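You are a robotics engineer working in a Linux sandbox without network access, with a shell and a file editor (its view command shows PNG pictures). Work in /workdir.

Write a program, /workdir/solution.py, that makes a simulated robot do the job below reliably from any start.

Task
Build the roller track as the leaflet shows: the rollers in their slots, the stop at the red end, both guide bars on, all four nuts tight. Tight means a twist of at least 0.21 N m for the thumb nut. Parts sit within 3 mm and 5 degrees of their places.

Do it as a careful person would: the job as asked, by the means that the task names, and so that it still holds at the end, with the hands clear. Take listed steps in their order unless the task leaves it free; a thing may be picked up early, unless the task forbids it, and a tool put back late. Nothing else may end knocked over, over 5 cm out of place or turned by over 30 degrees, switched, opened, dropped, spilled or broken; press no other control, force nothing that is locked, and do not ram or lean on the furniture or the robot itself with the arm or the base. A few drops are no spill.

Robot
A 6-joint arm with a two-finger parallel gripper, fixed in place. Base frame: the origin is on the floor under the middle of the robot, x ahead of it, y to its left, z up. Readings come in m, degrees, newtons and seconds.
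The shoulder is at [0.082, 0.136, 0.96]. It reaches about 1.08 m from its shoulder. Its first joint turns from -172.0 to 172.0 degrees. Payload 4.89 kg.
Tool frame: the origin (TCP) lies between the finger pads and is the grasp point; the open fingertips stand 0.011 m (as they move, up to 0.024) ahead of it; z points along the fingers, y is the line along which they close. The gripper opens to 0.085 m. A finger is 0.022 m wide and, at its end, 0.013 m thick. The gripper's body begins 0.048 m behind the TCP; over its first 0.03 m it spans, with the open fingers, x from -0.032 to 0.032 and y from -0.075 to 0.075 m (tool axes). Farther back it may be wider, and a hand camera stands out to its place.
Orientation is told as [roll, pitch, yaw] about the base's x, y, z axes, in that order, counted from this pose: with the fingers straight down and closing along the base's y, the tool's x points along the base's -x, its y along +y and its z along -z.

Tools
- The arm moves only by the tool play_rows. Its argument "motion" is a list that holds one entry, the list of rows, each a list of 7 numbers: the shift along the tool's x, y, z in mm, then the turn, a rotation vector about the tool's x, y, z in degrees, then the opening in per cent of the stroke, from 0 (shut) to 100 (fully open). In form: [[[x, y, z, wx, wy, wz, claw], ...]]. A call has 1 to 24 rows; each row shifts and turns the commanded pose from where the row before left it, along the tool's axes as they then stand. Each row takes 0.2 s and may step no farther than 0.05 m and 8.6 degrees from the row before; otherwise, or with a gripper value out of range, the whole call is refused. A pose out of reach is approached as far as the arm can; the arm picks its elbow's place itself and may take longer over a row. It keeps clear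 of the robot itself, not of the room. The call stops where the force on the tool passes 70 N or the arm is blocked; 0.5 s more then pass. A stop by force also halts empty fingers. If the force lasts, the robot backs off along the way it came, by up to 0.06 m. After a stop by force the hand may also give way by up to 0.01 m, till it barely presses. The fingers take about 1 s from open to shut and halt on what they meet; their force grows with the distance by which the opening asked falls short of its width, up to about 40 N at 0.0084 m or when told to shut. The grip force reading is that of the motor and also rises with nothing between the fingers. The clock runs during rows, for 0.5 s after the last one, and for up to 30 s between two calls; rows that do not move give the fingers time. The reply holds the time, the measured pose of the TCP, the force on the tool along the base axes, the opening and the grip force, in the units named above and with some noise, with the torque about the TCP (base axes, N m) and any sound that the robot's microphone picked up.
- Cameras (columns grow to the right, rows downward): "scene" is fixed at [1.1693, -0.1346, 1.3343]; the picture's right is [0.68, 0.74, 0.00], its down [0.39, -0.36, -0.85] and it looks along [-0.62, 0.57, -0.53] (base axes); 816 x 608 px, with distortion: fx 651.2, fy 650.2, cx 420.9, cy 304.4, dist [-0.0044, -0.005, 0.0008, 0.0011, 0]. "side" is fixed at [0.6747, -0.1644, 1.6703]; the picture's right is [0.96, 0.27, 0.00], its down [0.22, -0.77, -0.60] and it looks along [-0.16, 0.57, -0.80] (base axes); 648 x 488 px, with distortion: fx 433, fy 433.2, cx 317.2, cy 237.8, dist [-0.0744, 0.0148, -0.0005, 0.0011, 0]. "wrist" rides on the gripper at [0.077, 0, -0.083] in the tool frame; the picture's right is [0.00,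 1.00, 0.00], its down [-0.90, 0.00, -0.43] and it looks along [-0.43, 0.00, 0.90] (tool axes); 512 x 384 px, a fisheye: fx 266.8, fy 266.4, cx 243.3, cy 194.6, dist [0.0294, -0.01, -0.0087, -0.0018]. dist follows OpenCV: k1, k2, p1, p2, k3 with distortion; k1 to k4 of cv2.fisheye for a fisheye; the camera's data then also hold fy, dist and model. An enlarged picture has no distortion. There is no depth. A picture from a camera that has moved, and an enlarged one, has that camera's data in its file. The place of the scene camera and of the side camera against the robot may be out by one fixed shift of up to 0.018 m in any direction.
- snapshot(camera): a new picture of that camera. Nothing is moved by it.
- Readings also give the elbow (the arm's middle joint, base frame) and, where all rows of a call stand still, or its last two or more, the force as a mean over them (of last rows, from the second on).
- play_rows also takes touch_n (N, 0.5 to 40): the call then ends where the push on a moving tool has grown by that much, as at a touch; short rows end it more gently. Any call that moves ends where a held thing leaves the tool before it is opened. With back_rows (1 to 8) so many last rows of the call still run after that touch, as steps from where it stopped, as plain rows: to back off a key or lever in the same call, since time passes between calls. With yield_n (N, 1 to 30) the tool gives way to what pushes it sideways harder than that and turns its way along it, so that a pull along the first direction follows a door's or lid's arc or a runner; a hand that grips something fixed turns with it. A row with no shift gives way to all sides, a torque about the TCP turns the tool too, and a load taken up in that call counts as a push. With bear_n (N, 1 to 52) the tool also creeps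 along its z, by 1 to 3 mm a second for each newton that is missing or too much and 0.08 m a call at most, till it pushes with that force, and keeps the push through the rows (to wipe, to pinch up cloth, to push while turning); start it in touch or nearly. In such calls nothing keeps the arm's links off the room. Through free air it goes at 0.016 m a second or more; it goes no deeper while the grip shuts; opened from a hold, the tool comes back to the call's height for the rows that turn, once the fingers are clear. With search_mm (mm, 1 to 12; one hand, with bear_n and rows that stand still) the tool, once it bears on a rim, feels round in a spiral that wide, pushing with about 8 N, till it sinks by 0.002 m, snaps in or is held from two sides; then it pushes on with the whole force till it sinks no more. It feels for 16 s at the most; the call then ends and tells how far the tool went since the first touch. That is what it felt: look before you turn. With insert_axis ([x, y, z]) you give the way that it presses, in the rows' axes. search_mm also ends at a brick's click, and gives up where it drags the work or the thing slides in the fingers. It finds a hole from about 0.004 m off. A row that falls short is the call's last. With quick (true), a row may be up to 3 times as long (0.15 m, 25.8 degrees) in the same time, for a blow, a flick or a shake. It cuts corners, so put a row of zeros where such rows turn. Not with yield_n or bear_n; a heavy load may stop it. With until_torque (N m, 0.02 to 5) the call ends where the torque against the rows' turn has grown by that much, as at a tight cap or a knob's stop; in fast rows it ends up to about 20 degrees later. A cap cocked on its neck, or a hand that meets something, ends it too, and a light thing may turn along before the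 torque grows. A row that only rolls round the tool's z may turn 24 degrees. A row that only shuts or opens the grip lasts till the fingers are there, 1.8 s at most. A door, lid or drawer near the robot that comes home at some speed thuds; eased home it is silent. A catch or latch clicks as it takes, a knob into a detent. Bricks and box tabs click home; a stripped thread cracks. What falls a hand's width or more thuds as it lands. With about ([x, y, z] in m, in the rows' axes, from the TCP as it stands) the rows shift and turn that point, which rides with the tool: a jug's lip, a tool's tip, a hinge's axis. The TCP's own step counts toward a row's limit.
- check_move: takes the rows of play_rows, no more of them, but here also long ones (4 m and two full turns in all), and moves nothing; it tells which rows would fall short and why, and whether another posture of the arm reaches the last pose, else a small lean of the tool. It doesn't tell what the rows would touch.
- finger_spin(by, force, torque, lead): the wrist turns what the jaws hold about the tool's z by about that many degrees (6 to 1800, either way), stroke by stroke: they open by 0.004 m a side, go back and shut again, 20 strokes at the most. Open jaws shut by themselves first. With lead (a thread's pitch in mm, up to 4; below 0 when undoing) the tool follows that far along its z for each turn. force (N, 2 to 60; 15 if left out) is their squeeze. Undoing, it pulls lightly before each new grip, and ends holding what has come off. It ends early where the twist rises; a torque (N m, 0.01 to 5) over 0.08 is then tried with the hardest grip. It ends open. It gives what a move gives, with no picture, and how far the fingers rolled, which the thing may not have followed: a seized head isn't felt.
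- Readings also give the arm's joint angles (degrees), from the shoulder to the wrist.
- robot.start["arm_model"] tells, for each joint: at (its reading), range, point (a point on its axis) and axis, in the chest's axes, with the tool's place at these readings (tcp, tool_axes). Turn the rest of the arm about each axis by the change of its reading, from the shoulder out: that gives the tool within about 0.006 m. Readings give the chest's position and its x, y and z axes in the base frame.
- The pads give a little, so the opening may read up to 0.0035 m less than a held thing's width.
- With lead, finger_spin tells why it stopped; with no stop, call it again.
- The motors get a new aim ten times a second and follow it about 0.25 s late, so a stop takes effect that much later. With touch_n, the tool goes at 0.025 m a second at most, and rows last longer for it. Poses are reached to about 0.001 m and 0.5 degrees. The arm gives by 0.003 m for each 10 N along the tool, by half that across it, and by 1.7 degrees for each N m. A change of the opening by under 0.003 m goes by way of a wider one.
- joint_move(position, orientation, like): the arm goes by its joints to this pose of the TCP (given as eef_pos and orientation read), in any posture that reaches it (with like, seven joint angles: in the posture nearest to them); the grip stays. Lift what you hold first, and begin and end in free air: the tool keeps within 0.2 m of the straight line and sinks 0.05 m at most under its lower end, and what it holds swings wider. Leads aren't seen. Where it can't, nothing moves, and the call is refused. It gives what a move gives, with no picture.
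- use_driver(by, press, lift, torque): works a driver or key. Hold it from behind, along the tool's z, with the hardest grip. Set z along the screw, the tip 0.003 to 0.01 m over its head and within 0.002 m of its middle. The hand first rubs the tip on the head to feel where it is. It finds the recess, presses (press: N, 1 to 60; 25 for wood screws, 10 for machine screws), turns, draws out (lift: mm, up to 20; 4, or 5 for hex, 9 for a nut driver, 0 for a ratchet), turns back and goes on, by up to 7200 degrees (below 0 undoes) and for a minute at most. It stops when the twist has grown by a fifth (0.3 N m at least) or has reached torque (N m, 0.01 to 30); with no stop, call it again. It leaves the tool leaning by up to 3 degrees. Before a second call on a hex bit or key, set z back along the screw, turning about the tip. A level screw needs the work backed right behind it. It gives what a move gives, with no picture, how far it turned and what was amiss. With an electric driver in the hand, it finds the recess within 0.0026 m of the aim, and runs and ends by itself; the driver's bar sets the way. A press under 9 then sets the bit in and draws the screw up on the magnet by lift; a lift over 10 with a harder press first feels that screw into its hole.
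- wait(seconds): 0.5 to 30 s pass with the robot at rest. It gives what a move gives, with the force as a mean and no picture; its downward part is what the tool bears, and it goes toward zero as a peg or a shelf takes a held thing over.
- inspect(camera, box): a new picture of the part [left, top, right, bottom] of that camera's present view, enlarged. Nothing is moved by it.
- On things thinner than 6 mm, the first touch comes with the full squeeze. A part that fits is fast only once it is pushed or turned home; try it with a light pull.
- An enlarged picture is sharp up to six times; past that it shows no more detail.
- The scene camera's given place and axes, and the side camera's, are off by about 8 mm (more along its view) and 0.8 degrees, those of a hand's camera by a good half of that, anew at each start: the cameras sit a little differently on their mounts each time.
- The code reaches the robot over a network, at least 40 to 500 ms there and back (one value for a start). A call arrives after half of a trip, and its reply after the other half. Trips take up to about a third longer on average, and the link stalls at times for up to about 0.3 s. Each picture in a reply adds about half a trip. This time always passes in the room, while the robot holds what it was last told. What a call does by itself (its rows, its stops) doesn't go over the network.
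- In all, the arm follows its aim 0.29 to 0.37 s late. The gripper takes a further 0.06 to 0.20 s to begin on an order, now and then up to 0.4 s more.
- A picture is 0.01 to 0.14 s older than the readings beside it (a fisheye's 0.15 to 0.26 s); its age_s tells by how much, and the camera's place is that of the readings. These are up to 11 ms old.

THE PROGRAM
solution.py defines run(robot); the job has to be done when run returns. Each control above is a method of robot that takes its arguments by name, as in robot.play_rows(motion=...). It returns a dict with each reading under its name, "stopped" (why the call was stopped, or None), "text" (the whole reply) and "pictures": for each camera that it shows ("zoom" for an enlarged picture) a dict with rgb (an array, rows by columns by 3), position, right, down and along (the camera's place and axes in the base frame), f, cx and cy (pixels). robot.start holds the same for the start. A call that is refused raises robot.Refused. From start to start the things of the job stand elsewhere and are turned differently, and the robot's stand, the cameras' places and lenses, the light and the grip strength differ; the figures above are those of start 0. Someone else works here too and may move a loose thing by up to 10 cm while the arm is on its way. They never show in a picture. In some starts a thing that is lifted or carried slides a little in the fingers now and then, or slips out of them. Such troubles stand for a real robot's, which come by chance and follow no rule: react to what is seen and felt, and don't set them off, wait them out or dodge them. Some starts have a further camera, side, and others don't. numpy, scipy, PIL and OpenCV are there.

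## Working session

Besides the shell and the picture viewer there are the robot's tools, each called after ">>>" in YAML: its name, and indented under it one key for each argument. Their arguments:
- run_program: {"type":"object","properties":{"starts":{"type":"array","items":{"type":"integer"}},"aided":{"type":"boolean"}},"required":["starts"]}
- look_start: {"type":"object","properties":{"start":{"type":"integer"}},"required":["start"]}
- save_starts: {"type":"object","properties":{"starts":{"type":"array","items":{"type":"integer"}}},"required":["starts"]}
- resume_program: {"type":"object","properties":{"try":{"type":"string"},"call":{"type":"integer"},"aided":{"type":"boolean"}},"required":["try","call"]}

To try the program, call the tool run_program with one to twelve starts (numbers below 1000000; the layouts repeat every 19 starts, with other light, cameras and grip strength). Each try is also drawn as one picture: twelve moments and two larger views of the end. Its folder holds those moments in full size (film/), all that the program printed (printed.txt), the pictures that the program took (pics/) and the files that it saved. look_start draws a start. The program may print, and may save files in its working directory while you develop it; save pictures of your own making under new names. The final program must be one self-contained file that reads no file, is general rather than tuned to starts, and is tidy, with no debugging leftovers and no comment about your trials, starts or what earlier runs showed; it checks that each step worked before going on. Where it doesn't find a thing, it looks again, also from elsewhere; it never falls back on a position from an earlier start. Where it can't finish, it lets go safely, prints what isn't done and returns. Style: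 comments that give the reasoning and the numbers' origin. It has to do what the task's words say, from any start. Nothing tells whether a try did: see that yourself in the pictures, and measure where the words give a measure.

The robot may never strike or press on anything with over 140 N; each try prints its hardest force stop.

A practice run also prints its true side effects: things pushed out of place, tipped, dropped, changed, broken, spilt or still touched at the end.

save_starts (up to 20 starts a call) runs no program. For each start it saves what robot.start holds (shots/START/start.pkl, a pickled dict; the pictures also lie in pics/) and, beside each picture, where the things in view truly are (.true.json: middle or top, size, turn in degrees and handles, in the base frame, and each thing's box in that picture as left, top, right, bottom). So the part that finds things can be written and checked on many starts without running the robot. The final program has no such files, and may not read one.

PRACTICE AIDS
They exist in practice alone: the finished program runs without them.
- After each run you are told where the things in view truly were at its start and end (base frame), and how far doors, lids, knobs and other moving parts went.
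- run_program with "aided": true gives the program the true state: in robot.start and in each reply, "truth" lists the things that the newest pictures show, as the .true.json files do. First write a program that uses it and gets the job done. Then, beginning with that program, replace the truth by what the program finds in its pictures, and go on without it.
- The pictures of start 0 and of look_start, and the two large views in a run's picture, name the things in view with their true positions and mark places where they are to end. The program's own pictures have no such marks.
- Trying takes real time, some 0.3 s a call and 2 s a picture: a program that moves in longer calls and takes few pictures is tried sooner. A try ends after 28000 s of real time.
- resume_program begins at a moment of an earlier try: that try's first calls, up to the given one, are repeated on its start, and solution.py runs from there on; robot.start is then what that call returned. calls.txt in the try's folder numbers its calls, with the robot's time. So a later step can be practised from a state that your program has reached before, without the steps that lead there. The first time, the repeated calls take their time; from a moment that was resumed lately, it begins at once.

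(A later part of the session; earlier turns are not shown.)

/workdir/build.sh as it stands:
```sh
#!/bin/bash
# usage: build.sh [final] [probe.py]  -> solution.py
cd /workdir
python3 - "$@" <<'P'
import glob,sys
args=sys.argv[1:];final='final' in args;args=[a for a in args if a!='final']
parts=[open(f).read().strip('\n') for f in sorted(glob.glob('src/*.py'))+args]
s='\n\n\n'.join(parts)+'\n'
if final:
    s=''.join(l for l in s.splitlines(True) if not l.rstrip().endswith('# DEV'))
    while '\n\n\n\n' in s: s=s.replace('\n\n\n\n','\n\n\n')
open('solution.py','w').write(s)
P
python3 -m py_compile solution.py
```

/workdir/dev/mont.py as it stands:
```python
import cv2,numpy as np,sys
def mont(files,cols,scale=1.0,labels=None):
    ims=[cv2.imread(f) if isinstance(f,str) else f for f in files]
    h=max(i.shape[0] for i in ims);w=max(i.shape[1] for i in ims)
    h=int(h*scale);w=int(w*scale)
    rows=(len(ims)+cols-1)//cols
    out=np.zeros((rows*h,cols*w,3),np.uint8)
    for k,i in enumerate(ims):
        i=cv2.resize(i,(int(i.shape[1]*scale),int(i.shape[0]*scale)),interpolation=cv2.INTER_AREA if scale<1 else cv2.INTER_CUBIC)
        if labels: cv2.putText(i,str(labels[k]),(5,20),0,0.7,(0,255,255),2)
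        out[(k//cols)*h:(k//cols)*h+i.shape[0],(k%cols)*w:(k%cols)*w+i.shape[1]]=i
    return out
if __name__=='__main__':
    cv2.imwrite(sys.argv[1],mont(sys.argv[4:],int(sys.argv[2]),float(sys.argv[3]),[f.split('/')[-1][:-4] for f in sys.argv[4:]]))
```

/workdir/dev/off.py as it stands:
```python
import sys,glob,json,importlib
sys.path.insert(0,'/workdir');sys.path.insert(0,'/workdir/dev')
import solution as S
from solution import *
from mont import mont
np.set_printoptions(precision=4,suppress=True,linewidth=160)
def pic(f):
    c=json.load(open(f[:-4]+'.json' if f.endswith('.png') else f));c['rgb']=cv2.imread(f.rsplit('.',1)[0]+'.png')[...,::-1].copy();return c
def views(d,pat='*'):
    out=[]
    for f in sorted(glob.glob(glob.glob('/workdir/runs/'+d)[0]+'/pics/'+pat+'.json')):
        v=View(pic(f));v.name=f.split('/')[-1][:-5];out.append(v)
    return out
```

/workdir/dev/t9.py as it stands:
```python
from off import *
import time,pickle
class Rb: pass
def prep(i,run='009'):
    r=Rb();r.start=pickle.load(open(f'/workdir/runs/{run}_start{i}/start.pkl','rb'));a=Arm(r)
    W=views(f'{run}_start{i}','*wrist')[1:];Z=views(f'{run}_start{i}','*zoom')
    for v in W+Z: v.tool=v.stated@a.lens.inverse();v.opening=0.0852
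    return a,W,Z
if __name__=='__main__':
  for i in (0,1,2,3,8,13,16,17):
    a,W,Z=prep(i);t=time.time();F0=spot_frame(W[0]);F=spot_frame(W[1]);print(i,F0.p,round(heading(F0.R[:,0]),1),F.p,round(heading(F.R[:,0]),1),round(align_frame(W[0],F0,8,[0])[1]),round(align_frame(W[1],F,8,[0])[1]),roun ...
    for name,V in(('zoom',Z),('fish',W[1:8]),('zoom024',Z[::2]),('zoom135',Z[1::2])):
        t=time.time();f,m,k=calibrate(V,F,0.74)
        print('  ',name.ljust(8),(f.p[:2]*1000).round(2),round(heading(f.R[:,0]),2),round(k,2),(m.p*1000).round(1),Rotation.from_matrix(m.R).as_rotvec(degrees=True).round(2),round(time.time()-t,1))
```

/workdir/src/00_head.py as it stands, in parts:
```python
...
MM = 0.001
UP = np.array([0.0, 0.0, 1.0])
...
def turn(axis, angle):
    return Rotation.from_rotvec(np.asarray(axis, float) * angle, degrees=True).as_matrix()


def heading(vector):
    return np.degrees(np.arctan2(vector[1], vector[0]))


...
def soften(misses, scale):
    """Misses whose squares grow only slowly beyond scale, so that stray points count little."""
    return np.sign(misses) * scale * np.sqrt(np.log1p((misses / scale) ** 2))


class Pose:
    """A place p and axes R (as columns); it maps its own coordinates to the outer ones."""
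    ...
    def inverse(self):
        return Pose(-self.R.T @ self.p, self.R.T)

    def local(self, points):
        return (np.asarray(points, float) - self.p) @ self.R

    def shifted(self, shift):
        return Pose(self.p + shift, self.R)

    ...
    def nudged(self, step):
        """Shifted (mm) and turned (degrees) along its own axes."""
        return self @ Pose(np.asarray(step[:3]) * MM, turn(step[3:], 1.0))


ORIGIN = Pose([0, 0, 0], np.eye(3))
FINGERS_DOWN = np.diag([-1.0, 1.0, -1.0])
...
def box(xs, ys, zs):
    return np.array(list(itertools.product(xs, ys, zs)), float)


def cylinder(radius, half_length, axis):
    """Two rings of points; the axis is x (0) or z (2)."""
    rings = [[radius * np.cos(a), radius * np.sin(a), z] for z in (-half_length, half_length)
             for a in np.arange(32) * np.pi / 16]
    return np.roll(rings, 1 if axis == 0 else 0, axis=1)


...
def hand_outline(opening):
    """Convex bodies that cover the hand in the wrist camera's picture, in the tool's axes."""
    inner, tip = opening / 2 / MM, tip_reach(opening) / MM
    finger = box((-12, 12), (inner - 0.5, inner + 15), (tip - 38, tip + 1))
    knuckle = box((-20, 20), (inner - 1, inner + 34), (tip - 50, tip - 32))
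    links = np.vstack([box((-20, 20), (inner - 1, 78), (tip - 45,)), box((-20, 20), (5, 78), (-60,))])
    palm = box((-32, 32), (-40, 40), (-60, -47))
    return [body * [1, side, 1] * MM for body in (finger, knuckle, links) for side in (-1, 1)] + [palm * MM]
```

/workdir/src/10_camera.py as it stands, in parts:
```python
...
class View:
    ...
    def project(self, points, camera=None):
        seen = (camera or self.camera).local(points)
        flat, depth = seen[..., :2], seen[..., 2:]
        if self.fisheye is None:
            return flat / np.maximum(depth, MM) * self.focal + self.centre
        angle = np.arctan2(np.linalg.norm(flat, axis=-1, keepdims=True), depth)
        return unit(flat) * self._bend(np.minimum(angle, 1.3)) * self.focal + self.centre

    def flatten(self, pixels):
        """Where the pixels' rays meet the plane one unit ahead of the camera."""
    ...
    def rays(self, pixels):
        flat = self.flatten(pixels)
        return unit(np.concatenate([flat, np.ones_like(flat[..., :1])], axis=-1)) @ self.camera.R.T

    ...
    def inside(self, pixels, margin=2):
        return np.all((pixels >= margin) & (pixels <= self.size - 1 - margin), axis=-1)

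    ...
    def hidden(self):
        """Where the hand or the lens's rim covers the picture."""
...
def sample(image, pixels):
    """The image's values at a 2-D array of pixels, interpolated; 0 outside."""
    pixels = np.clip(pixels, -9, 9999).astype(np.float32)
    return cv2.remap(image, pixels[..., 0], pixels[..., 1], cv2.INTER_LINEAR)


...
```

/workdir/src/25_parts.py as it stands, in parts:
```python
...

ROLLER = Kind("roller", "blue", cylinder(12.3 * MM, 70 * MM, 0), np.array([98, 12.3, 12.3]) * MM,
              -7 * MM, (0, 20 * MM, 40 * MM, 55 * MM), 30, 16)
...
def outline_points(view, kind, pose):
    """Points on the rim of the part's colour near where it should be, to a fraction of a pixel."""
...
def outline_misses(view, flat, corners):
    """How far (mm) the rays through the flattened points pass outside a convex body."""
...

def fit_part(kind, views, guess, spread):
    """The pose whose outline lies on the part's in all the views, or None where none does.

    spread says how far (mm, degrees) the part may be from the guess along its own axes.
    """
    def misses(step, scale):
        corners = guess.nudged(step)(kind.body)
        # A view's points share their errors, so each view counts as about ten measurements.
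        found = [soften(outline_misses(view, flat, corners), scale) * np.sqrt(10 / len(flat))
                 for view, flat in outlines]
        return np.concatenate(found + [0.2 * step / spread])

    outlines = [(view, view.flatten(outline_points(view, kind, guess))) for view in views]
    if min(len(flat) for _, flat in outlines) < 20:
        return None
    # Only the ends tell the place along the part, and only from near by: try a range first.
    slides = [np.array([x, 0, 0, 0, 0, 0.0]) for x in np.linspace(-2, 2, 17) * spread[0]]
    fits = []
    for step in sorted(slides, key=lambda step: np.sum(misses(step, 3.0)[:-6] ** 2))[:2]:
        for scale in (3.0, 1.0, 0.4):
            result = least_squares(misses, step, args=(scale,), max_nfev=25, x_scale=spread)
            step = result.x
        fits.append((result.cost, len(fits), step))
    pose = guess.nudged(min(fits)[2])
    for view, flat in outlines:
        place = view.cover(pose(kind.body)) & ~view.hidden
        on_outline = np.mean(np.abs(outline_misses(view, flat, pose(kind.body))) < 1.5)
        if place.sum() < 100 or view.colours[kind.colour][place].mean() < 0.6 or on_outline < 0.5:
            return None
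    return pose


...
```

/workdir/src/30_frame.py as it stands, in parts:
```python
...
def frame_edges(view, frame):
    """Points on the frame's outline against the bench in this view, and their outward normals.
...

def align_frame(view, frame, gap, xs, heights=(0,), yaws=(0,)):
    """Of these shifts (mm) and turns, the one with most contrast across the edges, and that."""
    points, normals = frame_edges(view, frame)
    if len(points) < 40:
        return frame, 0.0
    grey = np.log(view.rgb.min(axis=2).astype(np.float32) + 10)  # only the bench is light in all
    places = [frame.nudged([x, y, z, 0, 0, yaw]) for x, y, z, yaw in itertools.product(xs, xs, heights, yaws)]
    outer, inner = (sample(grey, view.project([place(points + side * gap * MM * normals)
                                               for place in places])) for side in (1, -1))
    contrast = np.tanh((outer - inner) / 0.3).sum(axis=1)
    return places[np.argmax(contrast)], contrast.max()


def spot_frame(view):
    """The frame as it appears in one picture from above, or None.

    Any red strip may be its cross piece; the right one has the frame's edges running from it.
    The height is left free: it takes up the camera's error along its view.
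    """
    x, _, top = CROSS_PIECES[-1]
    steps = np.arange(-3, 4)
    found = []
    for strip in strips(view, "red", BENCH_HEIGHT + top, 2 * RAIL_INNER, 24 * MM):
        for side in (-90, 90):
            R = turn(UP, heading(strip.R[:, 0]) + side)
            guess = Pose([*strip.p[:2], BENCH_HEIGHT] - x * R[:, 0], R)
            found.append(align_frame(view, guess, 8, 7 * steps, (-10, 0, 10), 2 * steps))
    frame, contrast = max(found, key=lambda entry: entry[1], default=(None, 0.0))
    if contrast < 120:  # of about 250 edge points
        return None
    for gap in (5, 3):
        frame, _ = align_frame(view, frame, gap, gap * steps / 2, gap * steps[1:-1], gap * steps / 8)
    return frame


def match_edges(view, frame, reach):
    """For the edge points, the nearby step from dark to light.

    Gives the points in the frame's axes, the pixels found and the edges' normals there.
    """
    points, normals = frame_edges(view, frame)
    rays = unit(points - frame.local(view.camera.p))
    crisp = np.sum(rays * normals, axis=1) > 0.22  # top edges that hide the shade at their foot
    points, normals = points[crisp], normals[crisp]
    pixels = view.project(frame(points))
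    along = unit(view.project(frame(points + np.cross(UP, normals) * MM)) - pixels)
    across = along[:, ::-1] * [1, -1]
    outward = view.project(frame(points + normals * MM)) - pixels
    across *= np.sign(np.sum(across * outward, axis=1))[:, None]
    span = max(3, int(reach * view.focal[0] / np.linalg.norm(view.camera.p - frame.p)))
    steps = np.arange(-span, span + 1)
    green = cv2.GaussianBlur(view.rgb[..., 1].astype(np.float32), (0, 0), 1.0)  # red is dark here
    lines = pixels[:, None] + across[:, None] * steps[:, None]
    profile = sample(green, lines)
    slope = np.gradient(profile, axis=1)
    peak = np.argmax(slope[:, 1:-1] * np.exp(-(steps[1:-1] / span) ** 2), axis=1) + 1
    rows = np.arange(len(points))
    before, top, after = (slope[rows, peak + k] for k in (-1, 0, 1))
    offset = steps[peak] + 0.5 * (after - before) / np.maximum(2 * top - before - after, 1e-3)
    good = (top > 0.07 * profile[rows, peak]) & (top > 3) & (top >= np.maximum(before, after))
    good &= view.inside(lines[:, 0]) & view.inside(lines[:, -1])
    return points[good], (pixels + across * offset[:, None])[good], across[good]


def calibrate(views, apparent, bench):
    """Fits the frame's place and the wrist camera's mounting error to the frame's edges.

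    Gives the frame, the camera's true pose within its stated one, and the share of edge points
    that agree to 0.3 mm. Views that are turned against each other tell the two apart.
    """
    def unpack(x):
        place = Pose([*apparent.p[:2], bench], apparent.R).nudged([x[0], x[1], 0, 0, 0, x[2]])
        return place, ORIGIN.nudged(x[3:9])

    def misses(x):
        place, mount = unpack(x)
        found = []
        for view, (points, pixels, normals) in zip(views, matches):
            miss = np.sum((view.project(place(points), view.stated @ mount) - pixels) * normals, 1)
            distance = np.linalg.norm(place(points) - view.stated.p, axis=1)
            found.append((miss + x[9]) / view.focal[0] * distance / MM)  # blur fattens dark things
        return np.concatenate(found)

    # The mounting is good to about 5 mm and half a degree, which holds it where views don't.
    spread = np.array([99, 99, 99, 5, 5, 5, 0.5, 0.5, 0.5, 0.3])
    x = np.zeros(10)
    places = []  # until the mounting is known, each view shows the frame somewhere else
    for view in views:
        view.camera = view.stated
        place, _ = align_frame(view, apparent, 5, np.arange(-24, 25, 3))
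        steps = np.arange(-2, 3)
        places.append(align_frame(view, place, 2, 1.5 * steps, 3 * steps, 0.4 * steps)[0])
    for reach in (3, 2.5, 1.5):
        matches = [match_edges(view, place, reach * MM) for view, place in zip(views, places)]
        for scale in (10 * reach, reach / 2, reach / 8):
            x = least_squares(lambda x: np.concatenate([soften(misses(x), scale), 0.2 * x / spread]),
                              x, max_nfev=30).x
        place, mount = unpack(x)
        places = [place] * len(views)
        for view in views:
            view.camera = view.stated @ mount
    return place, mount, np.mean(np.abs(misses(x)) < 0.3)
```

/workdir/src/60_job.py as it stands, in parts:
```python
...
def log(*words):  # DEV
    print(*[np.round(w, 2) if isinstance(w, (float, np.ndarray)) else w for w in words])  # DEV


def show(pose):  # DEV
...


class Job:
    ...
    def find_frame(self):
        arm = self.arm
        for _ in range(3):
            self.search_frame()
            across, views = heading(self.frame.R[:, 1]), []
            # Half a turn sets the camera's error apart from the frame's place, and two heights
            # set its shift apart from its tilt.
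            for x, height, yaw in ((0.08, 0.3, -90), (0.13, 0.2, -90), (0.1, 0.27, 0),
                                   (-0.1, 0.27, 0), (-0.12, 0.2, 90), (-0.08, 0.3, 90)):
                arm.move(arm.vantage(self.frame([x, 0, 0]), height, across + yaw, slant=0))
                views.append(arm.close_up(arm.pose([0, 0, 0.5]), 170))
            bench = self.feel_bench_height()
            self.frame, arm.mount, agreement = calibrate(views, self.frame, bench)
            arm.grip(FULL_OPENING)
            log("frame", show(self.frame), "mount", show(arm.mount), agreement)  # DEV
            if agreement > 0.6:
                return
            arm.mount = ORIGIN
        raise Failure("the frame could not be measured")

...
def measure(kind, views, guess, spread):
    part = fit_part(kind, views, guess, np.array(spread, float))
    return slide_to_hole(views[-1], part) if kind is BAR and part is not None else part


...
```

```bash
cd /workdir/dev; cat > t20.py <<'EOF'
from off import *
import pickle,sys
def state(run):
    s=pickle.load(open(f'/workdir/runs/{run}/state.pkl','rb'));return Pose(*s[:2]),Pose(*s[2:4]),s[4],Pose(*s[5:7])
def load(run,pat,opening=0.085):
    f,m,t,lens=state(run);V=views(run,pat)
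    for v in V: v.camera=v.stated@m;v.tint=np.float32(t);v.tool=v.stated@lens.inverse();v.opening=opening
    return V
def bgr(v,k=1.3): return np.clip(v.rgb[...,::-1]*k,0,255).astype(np.uint8)
def dots(im,px,col=(0,255,0),r=1):
    for p in px: cv2.circle(im,(int(np.clip(p[0],-99,999)+.5),int(np.clip(p[1],-99,999)+.5)),r,col,-1)
    return im
if __name__=='__main__':
    run=sys.argv[1];f,m,t,lens=state(run);Z=load(run,'*zoom');ims=[]
    for v in Z[:6]:
        im=dots(bgr(v),v.project(f(frame_edges(v,f)[0])),(0,0,255));ims.append(dots(im,match_edges(v,f,1.5*MM)[1]))
    ims+=[bgr(v) for v in Z[6:8]]
    cv2.imwrite('../view/a.png',mont(ims,4,0.85))
EOF
python3 t20.py 010_start4
```

```text
(no output)
```

View /workdir/view/a.png

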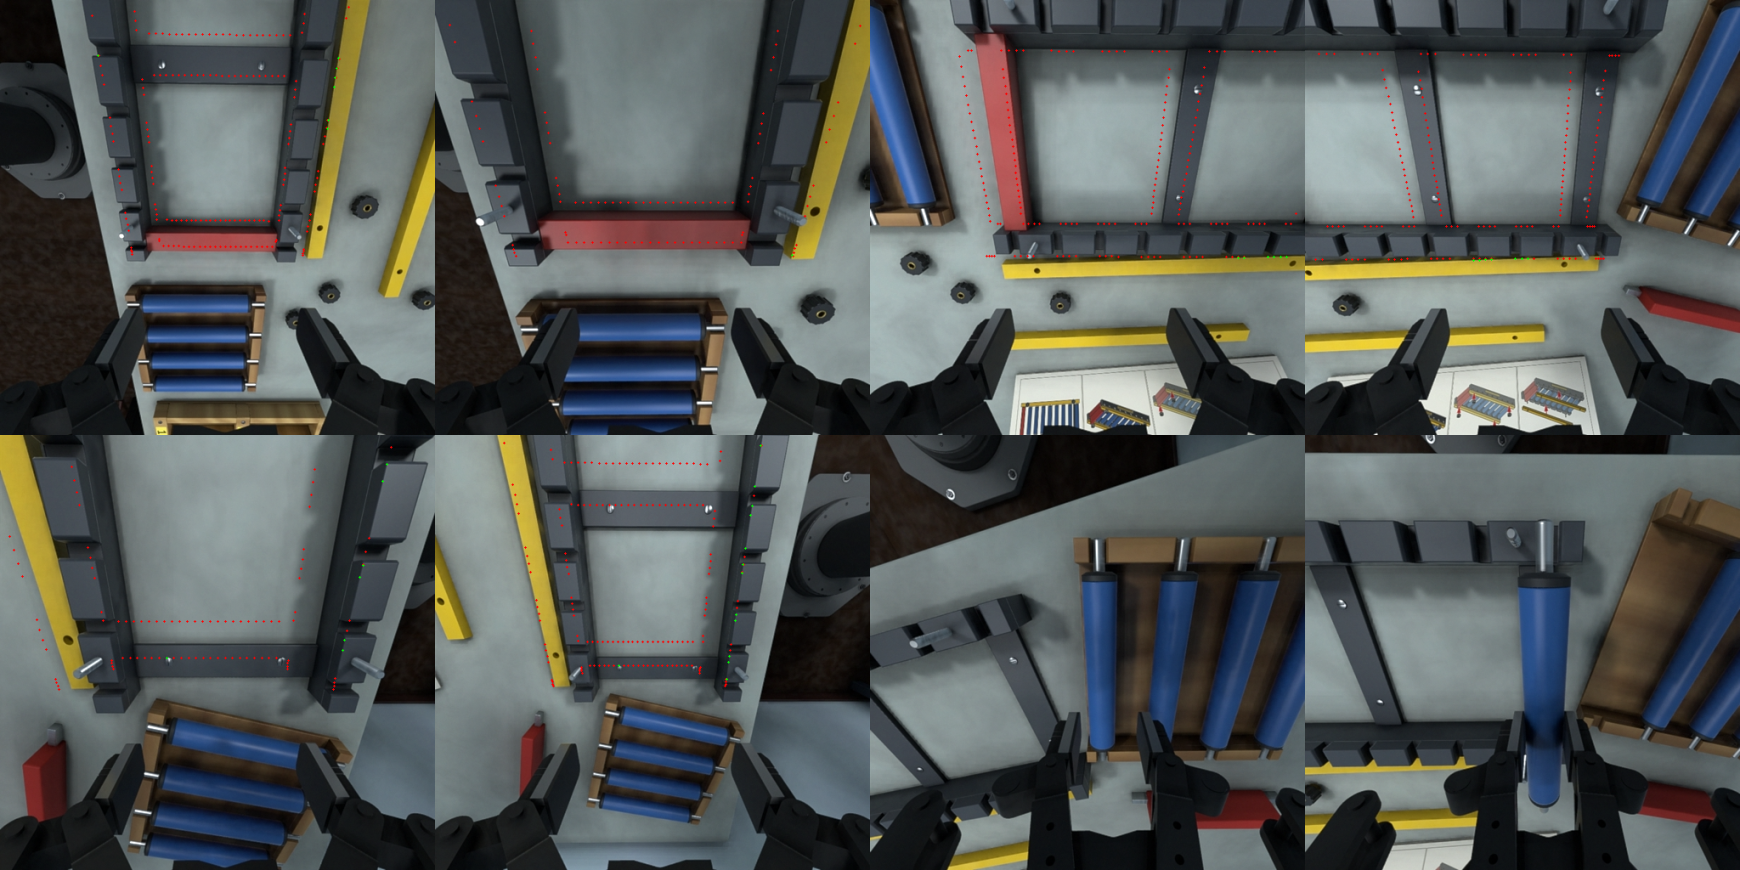

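```bash
cd /workdir/dev; cat > t21.py <<'EOF'
from t20 import *
run='010_start4';Z=load(run,'*zoom')[:6];W=load(run,'*wrist')
for v in Z+W: v.camera=v.stated;v.tint=np.ones(3,np.float32)
for w in W[1:3]:
    F=spot_frame(w);print(F.p,heading(F.R[:,0]))
ims=[dots(bgr(w),w.project(F(frame_edges(w,F)[0])))]
for v in Z:
    place,c=align_frame(v,F,5,np.arange(-24,25,3));steps=np.arange(-2,3)
    p2,c2=align_frame(v, place, 2, 1.5 * steps, 3 * steps, 0.4 * steps);print(F.local(place.p)*1000,round(c),F.local(p2.p)*1000,round(c2),len(frame_edges(v,F)[0]),len(match_edges(v,p2,3*MM)[0]))
f,m,k=calibrate(Z,F,0.7401);print(f.p,m.p,k)
EOF
python3 t21.py
```

```text
[0.43   0.4816 0.732 ] -43.650451995079536
[0.4276 0.4817 0.734 ] -44.91542055245771
[  6. -12.   0.] 132 [ 7.5 -9.  -3. ] 135 170 36
[  3. -12.   0.] 65 [ 6. -9.  0.] 65 100 32
[-3. 24.  0.] 109 [-1.5 22.5 -3. ] 110 172 48
[ 0. 24.  0.] 116 [-1.5 22.5  0. ] 120 173 41
[-12.  -9.   0.] 80 [-9.  -7.5  0. ] 89 104 13
[-9. 12.  0.] 125 [-10.5  13.5  -3. ] 111 172 46
[0.4355 0.4831 0.7401] [ 0.005   0.0045 -0.0039] 0.6341463414634146
```

```bash
cd /workdir; python3 - <<'EOF'
s=open('src/30_frame.py').read()
a=s.index('def align_frame');b=s.index('def spot_frame')
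s=s[:a]+'''def edge_contrast(view, frame, places, gap):
    """For places near the frame's, how many edge points are lighter gap mm outside than inside."""
    points, normals = frame_edges(view, frame)
    if len(points) < 40:
        return np.zeros(len(places))
    green = view.rgb[..., 1]  # red is dark in it; yellow must be no lighter than the bench
    grey = np.log(np.minimum(green, np.percentile(green, 70)).astype(np.float32) + 10)
    outer, inner = (sample(grey, view.project([place(points + side * gap * MM * normals)
                                               for place in places])) for side in (1, -1))
    return np.tanh((outer - inner) / 0.3).sum(axis=1)


def align_frame(view, frame, gap, shifts, heights, yaws):
    """Of these shifts (mm) and turns of the frame, the one with most contrast, and that."""
    places = [frame.nudged([x, y, z, 0, 0, yaw])
              for x, y, z, yaw in itertools.product(shifts, shifts, heights, yaws)]
    contrast = edge_contrast(view, frame, places, gap)
    return places[np.argmax(contrast)], contrast.max()


'''+s[b:]
s=s.replace('''    good &= view.inside(lines[:, 0]) & view.inside(lines[:, -1])
    return points[good], (pixels + across * offset[:, None])[good], across[good]
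''','''    good &= view.inside(lines[:, 0]) & view.inside(lines[:, -1])
    return points[good], (pixels + across * offset[:, None])[good], across[good]
''')
a=s.index('def calibrate')
s=s[:a]+'''def calibrate(views, apparent, bench):
    """Fits the frame's place and the wrist camera's mounting error to the frame's edges.

    apparent is the frame as it shows with the hand turned as in the first view; views turned
    against that set the camera's error apart from the frame's place. Gives the frame, the
    camera's true pose within its stated one, and how many edge points agree to 0.4 mm.
    """
    def unpack(x):
        return frame.nudged([x[0], x[1], 0, 0, 0, x[2]]), ORIGIN.nudged(x[3:9])

    def misses(x):
        place, mount = unpack(x)
        found = []
        for view, (points, pixels, normals) in zip(views, matches):
            miss = np.sum((view.project(place(points), view.stated @ mount) - pixels) * normals, 1)
            distance = np.linalg.norm(place(points) - view.stated.p, axis=1)
            found.append((miss + x[9]) / view.focal[0] * distance / MM)  # blur fattens dark things
        return np.concatenate(found)

    # A first guess: the sideways error of the camera that fits all the views at once.
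    first = views[0].tool.R
    errors = box(np.arange(-21, 22, 1.5), np.arange(-21, 22, 1.5), (0,)) * MM
    contrast = sum(edge_contrast(view, apparent, [apparent.shifted((first - view.tool.R) @ error)
                                                  for error in errors], 3) for view in views)
    shift = first @ errors[np.argmax(contrast)] + (bench - apparent.p[2]) * UP
    frame = apparent.shifted(shift)
    x = np.array([0, 0, 0, *shift @ views[0].stated.R / MM, 0, 0, 0, 0])
    # The mounting is good to about 5 mm and half a degree, which holds it where views don't.
    spread = np.array([99, 99, 99, 5, 5, 5, 0.5, 0.5, 0.5, 0.3])
    for reach in (5, 3, 2, 1.5):
        place, mount = unpack(x)
        for view in views:
            view.camera = view.stated @ mount
        matches = [match_edges(view, place, reach * MM) for view in views]
        for scale in (reach / 2, reach / 8):
            x = least_squares(lambda x: np.concatenate([soften(misses(x), scale), 0.2 * x / spread]),
                              x, max_nfev=30).x
    return *unpack(x), np.sum(np.abs(misses(x)) < 0.4)
'''
open('src/30_frame.py','w').write(s)
s=open('src/60_job.py').read()
s=s.replace('''((0.08, 0.3, -90), (0.13, 0.2, -90), (0.1, 0.27, 0),
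                                   (-0.1, 0.27, 0), (-0.12, 0.2, 90), (-0.08, 0.3, 90))''','''((0.09, 0.27, 0), (0.04, 0.3, -90), (0.11, 0.19, -90),
                                   (-0.09, 0.27, 0), (-0.1, 0.19, 90), (-0.04, 0.3, 90))''')
s=s.replace("agreement > 0.6","agreement > 150")
open('src/60_job.py','w').write(s)
EOF
./build.sh; cd dev; cat > t21.py <<'EOF'
from t20 import *
from t9 import prep
run='010_start4';Z=load(run,'*zoom')[:6];W=load(run,'*wrist')
for v in Z+W: v.camera=v.stated;v.tint=np.ones(3,np.float32)
def go(Z,W):
    F=spot_frame(W[1]);F0=spot_frame(W[0]);f,m,k=calibrate([Z[2]]+Z[:2]+Z[3:],F,0.74);print([round(edge_contrast(w,G,[G],8)[0]) for w,G in zip(W,(F0,F))],show(f),show(m),k)
go(Z,W[1:])
for i in (0,1,2,3,8,13,16,17):
    a,W,Z=prep(i);go(Z,W)
EOF
python3 t21.py
```

```text
[216, 235] [420.6 476.8 740. ] [  0.    0.  -45.1] [-3.3 -4.5 -9.7] [0.1 0.7 0.1] 252
[211, 221] [455.4 442.6 740. ] [  0.   0. -45.] [-3.1 -4.6 10.4] [ 0.4 -0.2  0.3] 271
[221, 230] [526.2 442.3 740. ] [  0.    0.  -44.9] [-4.  -4.  -0.8] [ 0.2  0.  -0.2] 304
[206, 211] [456.  441.6 740. ] [  0.   0. -45.] [-0.4 -4.1  5.6] [ 0.1  0.2 -0.2] 247
[165, 188] [492.3 477.  740. ] [  0.    0.  -44.9] [-0.6 -2.2 -1.9] [ 0.2 -0.1  0.2] 286
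[209, 207] [385.1 371.5 740. ] [  0.   0. -45.] [2.8 1.3 3.7] [-0.   0.5  0.2] 317
[220, 225] [491.8 477.6 740. ] [  0.   0. -45.] [0.7 6.2 0.6] [ 0.4  0.6 -0.2] 345
[232, 233] [420.6 335.5 740. ] [  0.   0. -45.] [-3.3  0.9 -0.9] [ 0.1  0.4 -0.2] 308
[209, 234] [349.3 407.1 740. ] [  0.    0.  -45.1] [ 0.2 -0.1 10.7] [ 0.6  0.1 -0.1] 297
```

```bash
cd /workdir; python3 - <<'EOF'
s=open('src/00_head.py').read()
a=s.index('    finger = box((-12, 12)')
s=s[:a]+'''    finger = box((-11.5, 11.5), (inner - 0.3, inner + 15), (tip - 38, tip + 1))
    knuckle = box((-19, 19), (inner + 4, inner + 34), (tip - 50, tip - 32))
    links = np.vstack([box((-19, 19), (inner + 3, inner + 45), (tip - 45,)), box((-19, 19), (8, 78), (-60,))])
    palm = box((-32, 30), (-40, 40), (-60, -50))
    return [body * [1, side, 1] * MM for body in (finger, knuckle, links) for side in (-1, 1)] + [palm * MM]
'''
open('src/00_head.py','w').write(s)
EOF
./build.sh; cd dev; cat > t22.py <<'EOF'
from t20 import *
run='010_start4';Z=load(run,'*zoom');W=load(run,'*wrist')
for v in Z[:6]+W: v.camera=v.stated
t=W[2].tint;W[2].tint=np.ones(3,np.float32)
F=spot_frame(W[2]);f,m,k=calibrate([Z[2]]+Z[:2]+Z[3:6],F,0.7401)
for v in Z+W: v.camera=v.stated@m
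Z[6].opening=0.0366;Z[7].opening=0.0248;W[8].opening=0.06
g=Pose([0.228,0.635,0.766],turn(UP,31))
for vs,g in(([W[8],Z[6]],g),([Z[6]],g),([Z[7]],Z[7].tool@Pose([0,0,0.017],FINGERS_DOWN))):
    p=fit_part(ROLLER,vs,g,np.array([8,5,10,.01,5,5]));print(show(p),show(vs[-1].tool.inverse()@p))
    out=[(v,v.flatten(outline_points(v,ROLLER,p))) for v in vs]
    for rad in(12.3,12.5):
      r=least_squares(lambda x:np.concatenate([soften(outline_misses(v,fl,p.nudged([*x[:3],0,*x[3:5]])(cylinder(rad*MM,(70+x[5])*MM,0))),1) for v,fl in out]),np.zeros(6))
      print(rad,r.x,show(p.nudged([*r.x[:3],0,*r.x[3:5]])))
ims=[]
for v in (Z[0],Z[6],Z[7]):
    im=bgr(v,2.0);c=cv2.findContours(v.hidden.astype(np.uint8),cv2.RETR_LIST,cv2.CHAIN_APPROX_NONE)[0];cv2.drawContours(im,c,-1,(0,255,255),1)
    if v is Z[7]: dots(im,outline_points(v,ROLLER,p),r=0)
    ims.append(im)
cv2.imwrite('../view/a.png',mont(ims,3,1.2))
EOF
python3 t22.py
```

```text
[226.5 633.4 770.1] [ 0.  -1.2 30.6] [13.1 -6.6 70.9] [-180.     0.5  179.6]
12.3 [ 1.1656 -0.0207 -0.8823  1.192  -0.0136  1.0488] [227.6 634.  769.2] [ 0.  -0.  30.6]
12.5 [ 2.0389 -0.1114 -3.4915  0.9235 -0.0093  1.9297] [228.4 634.4 766.7] [ 0.  -0.3 30.6]
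[226.5 633.5 769.5] [ 0.  -1.5 30.7] [13.1 -6.6 71.5] [-180.     0.8  179.6]
12.3 [ 1.5098 -0.0204 -0.9006  1.5049 -0.0097  1.3889] [227.9 634.2 768.7] [ 0.  -0.  30.7]
12.5 [ 2.6712 -0.0797 -3.5734  1.514  -0.0093  2.5544] [228.9 634.8 766. ] [ 0.   0.  30.7]
[300.9 602.8 833.1] [ 0.3  0.3 45. ] [10.6 -1.  19.8] [-180.    -0.6  179.7]
12.3 [-3.9986 -0.0087  0.4665 -0.7006 -0.0122 -3.8296] [298.1 600.  833.6] [ 0.3 -0.4 45. ]
12.5 [-2.8282  0.0266 -1.3101 -0.6962 -0.0122 -2.7475] [298.9 600.9 831.8] [ 0.3 -0.4 45. ]
```

View /workdir/view/a.png

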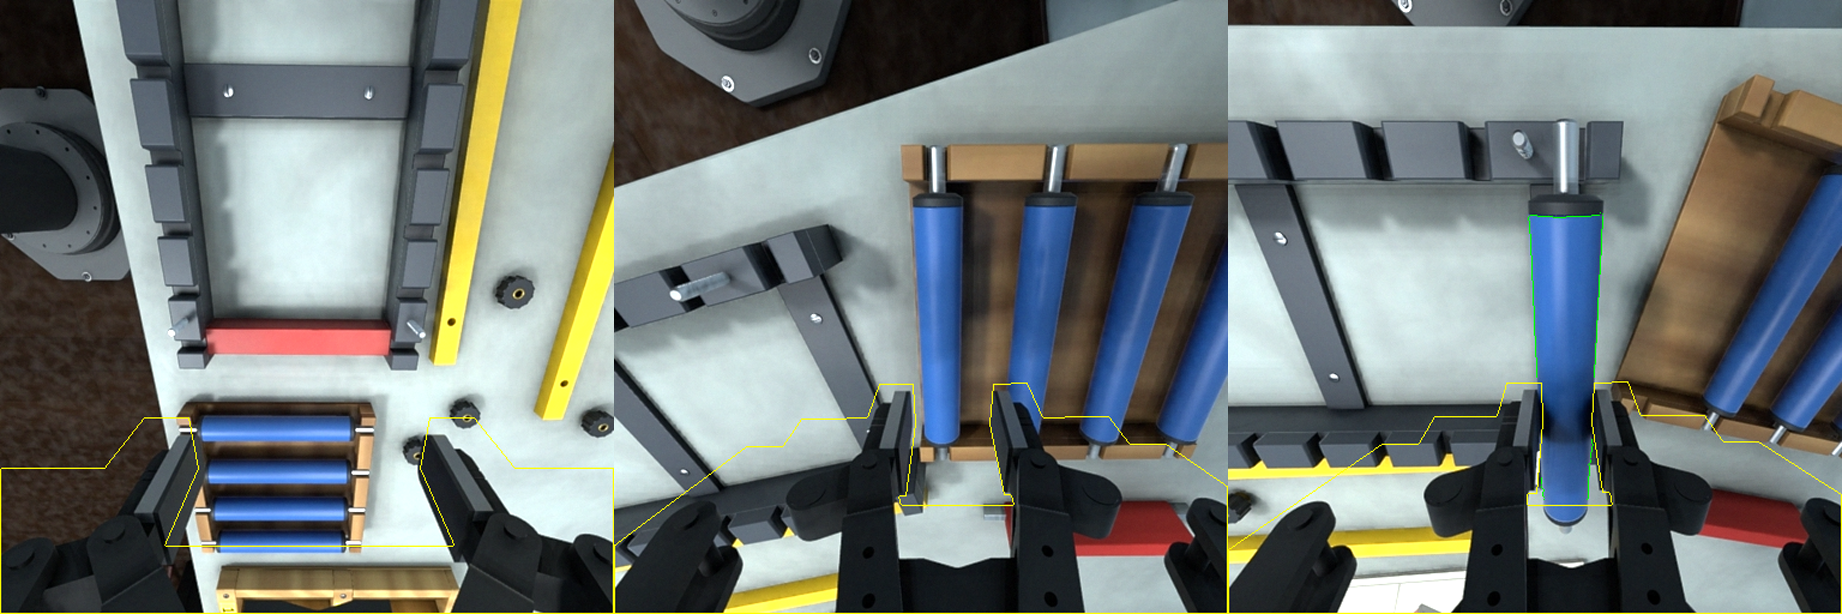

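```bash
cd /workdir; python3 - <<'EOF'
s=open('src/00_head.py').read()
s=s.replace("palm = box((-32, 30), (-40, 40), (-60, -50))","palm = box((-32, 15), (-40, 40), (-60, -50))")
open('src/00_head.py','w').write(s)
s=open('src/25_parts.py').read()
s=s.replace("cylinder(12.3 * MM, 70 * MM, 0), np.array([98, 12.3, 12.3])","cylinder(12.5 * MM, 72 * MM, 0), np.array([98, 12.5, 12.5])")
a=s.index('    def misses(step, scale)');b=s.index('    for view, flat in outlines:\n        place')
s=s[:a]+'''    def misses(step, scale):
        corners = guess.nudged(step[:6])(kind.body)
        # A view's points share their errors, so each view counts as about ten measurements.
        found = [soften(outline_misses(view, flat, corners) - step[6], scale) * np.sqrt(10 / len(flat))
                 for view, flat in outlines]
        return np.concatenate(found + [0.2 * step / spread])

    outlines = [(view, view.flatten(outline_points(view, kind, guess))) for view in views]
    if min(len(flat) for _, flat in outlines) < 20:
        return None
    spread = np.array([*spread, 0.15])  # blur makes the whole outline a little fat or thin
    # Only the ends tell the place along the part, and only from near by: try a range first.
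    slides = [np.array([x, 0, 0, 0, 0, 0, 0.0]) for x in np.linspace(-2, 2, 17) * spread[0]]
    fits = []
    for step in sorted(slides, key=lambda step: np.sum(misses(step, 3.0)[:-7] ** 2))[:2]:
        for scale in (3.0, 1.0, 0.4):
            result = least_squares(misses, step, args=(scale,), max_nfev=25, x_scale=spread)
            step = result.x
        fits.append((result.cost, len(fits), step))
    pose = guess.nudged(min(fits)[2][:6])
'''+s[b:]
open('src/25_parts.py','w').write(s)
s=open('src/60_job.py').read()
s=s.replace("fit_part(kind, views, guess, np.array(spread, float))","fit_part(kind, views, guess, spread)")
open('src/60_job.py','w').write(s)
EOF
./build.sh; cd dev; python3 - <<'EOF'
exec(open('t22.py').read().replace("cylinder(rad*MM,(70+x[5])*MM,0)","cylinder(rad*MM,(72+x[5])*MM,0)").replace("(12.3,12.5)","(12.5,)"))
v=Z[7];r=v.tool.R.T@v.rays(np.array([[281.,467]]))[0];c=v.tool.local(v.camera.p);print(c+r*(-0.05-c[2])/r[2])
EOF
```

```text
[228.4 634.5 767.2] [-0.   0.3 30.6] [10.9 -6.7 73.8] [-180.    -1.1  179.7]
12.5 [-0.0777 -0.0386 -0.5401 -0.6211  0.0123 -0.0702] [228.4 634.4 766.7] [-0.  -0.3 30.6]
[228.4 634.5 766.8] [ 0.  -0.2 30.7] [11.  -6.6 74.3] [-180.    -0.5  179.6]
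12.5 [ 0.6304 -0.0414 -0.7405  0.2032 -0.016   0.5545] [228.9 634.8 766. ] [ 0.   0.  30.7]
[302.2 604.1 832.8] [ 0.3 -0.6 45. ] [ 8.7 -1.  20.2] [180.    0.3 179.8]
12.5 [ 1.4335  0.0523 -1.2398  0.6247  0.0453  1.3028] [303.2 605.2 831.5] [ 0.3  0.  45.1]
[ 0.0114 -0.0023 -0.05  ]
```

>>> run_program:
  starts: [4]
  aided: true

```text
start 4: the program crashed; ended at 163 s after 105 calls; force stops 0; side effects: roller is still touched; picture: runs/011_start4/film.png
truly, at the start (base frame, m): track roller middle [0.142, 0.779, 0.766], turned -59.0 degrees; track roller middle [0.171, 0.731, 0.766], turned -59.0 degrees; track roller middle [0.199, 0.683, 0.766], turned -59.0 degrees; track roller middle [0.228, 0.635, 0.766], turned -59.0 degrees; track roller middle [0.6, 0.267, 0.766], turned -45.0 degrees; track roller middle [0.64, 0.228, 0.766], turned -45.0 degrees; track roller middle [0.679, 0.188, 0.766], turned -45.0 degrees; track roller middle [0.719, 0.149, 0.766], turned -45.0 degrees; end stop middle [0.323, 0.849, 0.761], turned 30.0 degrees; guide bar middle [0.649, 0.607, 0.748], turned 138.0 degrees; guide bar middle [0.52, 0.565, 0.748], turned -43.0 degrees; thumb nut middle [0.732, 0.411, 0.749], turned -50.0 degrees; thumb nut middle [0.736, 0.345, 0.749], turned -146.0 degrees; thumb nut middle [0.653, 0.513, 0.749], turned -176.0 degrees; thumb nut middle [0.842, 0.506, 0.749], turned 163.0 degrees; roller holder middle [0.185, 0.707, 0.755], turned -59.0 degrees
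truly, at the end (base frame, m): track roller middle [0.142, 0.779, 0.766], turned -59.0 degrees; track roller middle [0.171, 0.731, 0.766], turned -59.0 degrees; track roller middle [0.199, 0.683, 0.766], turned -59.0 degrees; track roller middle [0.291, 0.6, 0.821], turned -45.0 degrees; track roller middle [0.6, 0.267, 0.766], turned -45.0 degrees; track roller middle [0.64, 0.228, 0.766], turned -45.0 degrees; track roller middle [0.679, 0.188, 0.766], turned -45.0 degrees; track roller middle [0.719, 0.149, 0.766], turned -45.0 degrees; end stop middle [0.323, 0.849, 0.761], turned 30.0 degrees; guide bar middle [0.649, 0.607, 0.748], turned 138.0 degrees; guide bar middle [0.52, 0.565, 0.748], turned -43.0 degrees; thumb nut middle [0.732, 0.411, 0.749], turned -50.0 degrees; thumb nut middle [0.736, 0.345, 0.749], turned -146.0 degrees; thumb nut middle [0.653, 0.513, 0.749], turned -176.0 degrees; thumb nut middle [0.842, 0.506, 0.749], turned 163.0 degrees; roller holder middle [0.185, 0.707, 0.755], turned -59.0 degrees
frame [420.5 476.7 740.1] [  0.    0.  -44.9] mount [-2.2 -4.2 -9.8] [ 0.1  0.6 -0.1] 243
survey [8, 1, 2, 5] end -0.54 [  5.7 381.2 133.5] [64.   0.   5.8]
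locate roller [-246.4  -17.7   20. ] [ 0.   0.  75.8] [-247.8  -23.5   27.3] [-0.   0.9 75.8]
near [-247.9  -23.3   26.9] [-0.   0.3 75.7] grasp [ 0.   0.  15.8] [180.   0. 180.] 37.0
take: miss [-1.05 -0.66  0.26] [0.2 0.1 0. ] None
lifted [-0.2  0.  15.6] [179.9  -0.5 179.9] 24.4 [ 0.1  -0.12 -0.38] [-0.02  0.    0.  ]
in hand [-2.4 -0.  15.5] [1.799e+02 1.000e-01 1.798e+02]
entry [-0.19 -0.57 24.94]
seat [ 2.000e-02 -1.060e+00  2.034e+01] [ 0.7  0.6 -0.4] [-0.01  0.    0.  ] touched
in hand [-3.  -0.  15.7] [179.9  -1.1 179.8]
entry [-0.62 -0.4  25.04]
seat [-0.12 -0.33 19.94] [ 0.4 -0.4 -1.3] [ 0.   -0.03  0.02] touched
in hand [-3.  -0.3 13.9] [179.9  -2.9 179.6]
entry [ 0.24 -0.56 25.36]
seat [-0.61  0.86 15.26] [ 0.4  0.6 -1.3] [-0.01  0.04  0.04] touched
in hand [-3.1 -0.  15.7] [179.9  -1.4 179.8]
entry [ 1.17  0.53 25.3 ]
seat [ 0.67  0.32 20.4 ] [-0.2  0.5 -0.6] [ 0.01 -0.03 -0.01] touched
in hand [-3.7 -0.  15.9] [179.9  -2.6 179.8]
entry [-0.39  0.43 25.75]
seat [-0.25 -1.27 20.15] [-0.1 -0.5 -0.3] [ 0.05 -0.03  0.01] touched
in hand [-4.6 -0.  16.2] [179.9  -4.5 179.7]
entry [ 0.17  0.55 25.21]
seat [ 0.03  0.12 20.81] [ 0.4  0.2 -1.4] [0.02 0.   0.02] touched
Traceback (most recent call last):
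  File "solution.py", line 1165, in run
    job.build()
    ~~~~~~~~~^^
  File "solution.py", line 1140, in build
    self.build_in(ROLLER, self.frame.nudged([x / MM, 0, SLOT_FLOOR / MM + 4, 0, 0, 90]), 25 * MM)
    ~~~~~~~~~~~~~^^^^^^^^^^^^^^^^^^^^^^^^^^^^^^^^^^^^^^^^^^^^^^^^^^^^^^^^^^^^^^^^^^^^^^^^^^^^^^^^
  File "solution.py", line 1129, in build_in
    if self.seat(kind, self.fetch(kind, place), place, entry):
       ~~~~~~~~~^^^^^^^^^^^^^^^^^^^^^^^^^^^^^^^^^^^^^^^^^^^^^
  File "solution.py", line 1118, in seat
    raise Failure(f"a {kind.name} does not go into its place")
<run_path>.Failure: a roller does not go into its place
```

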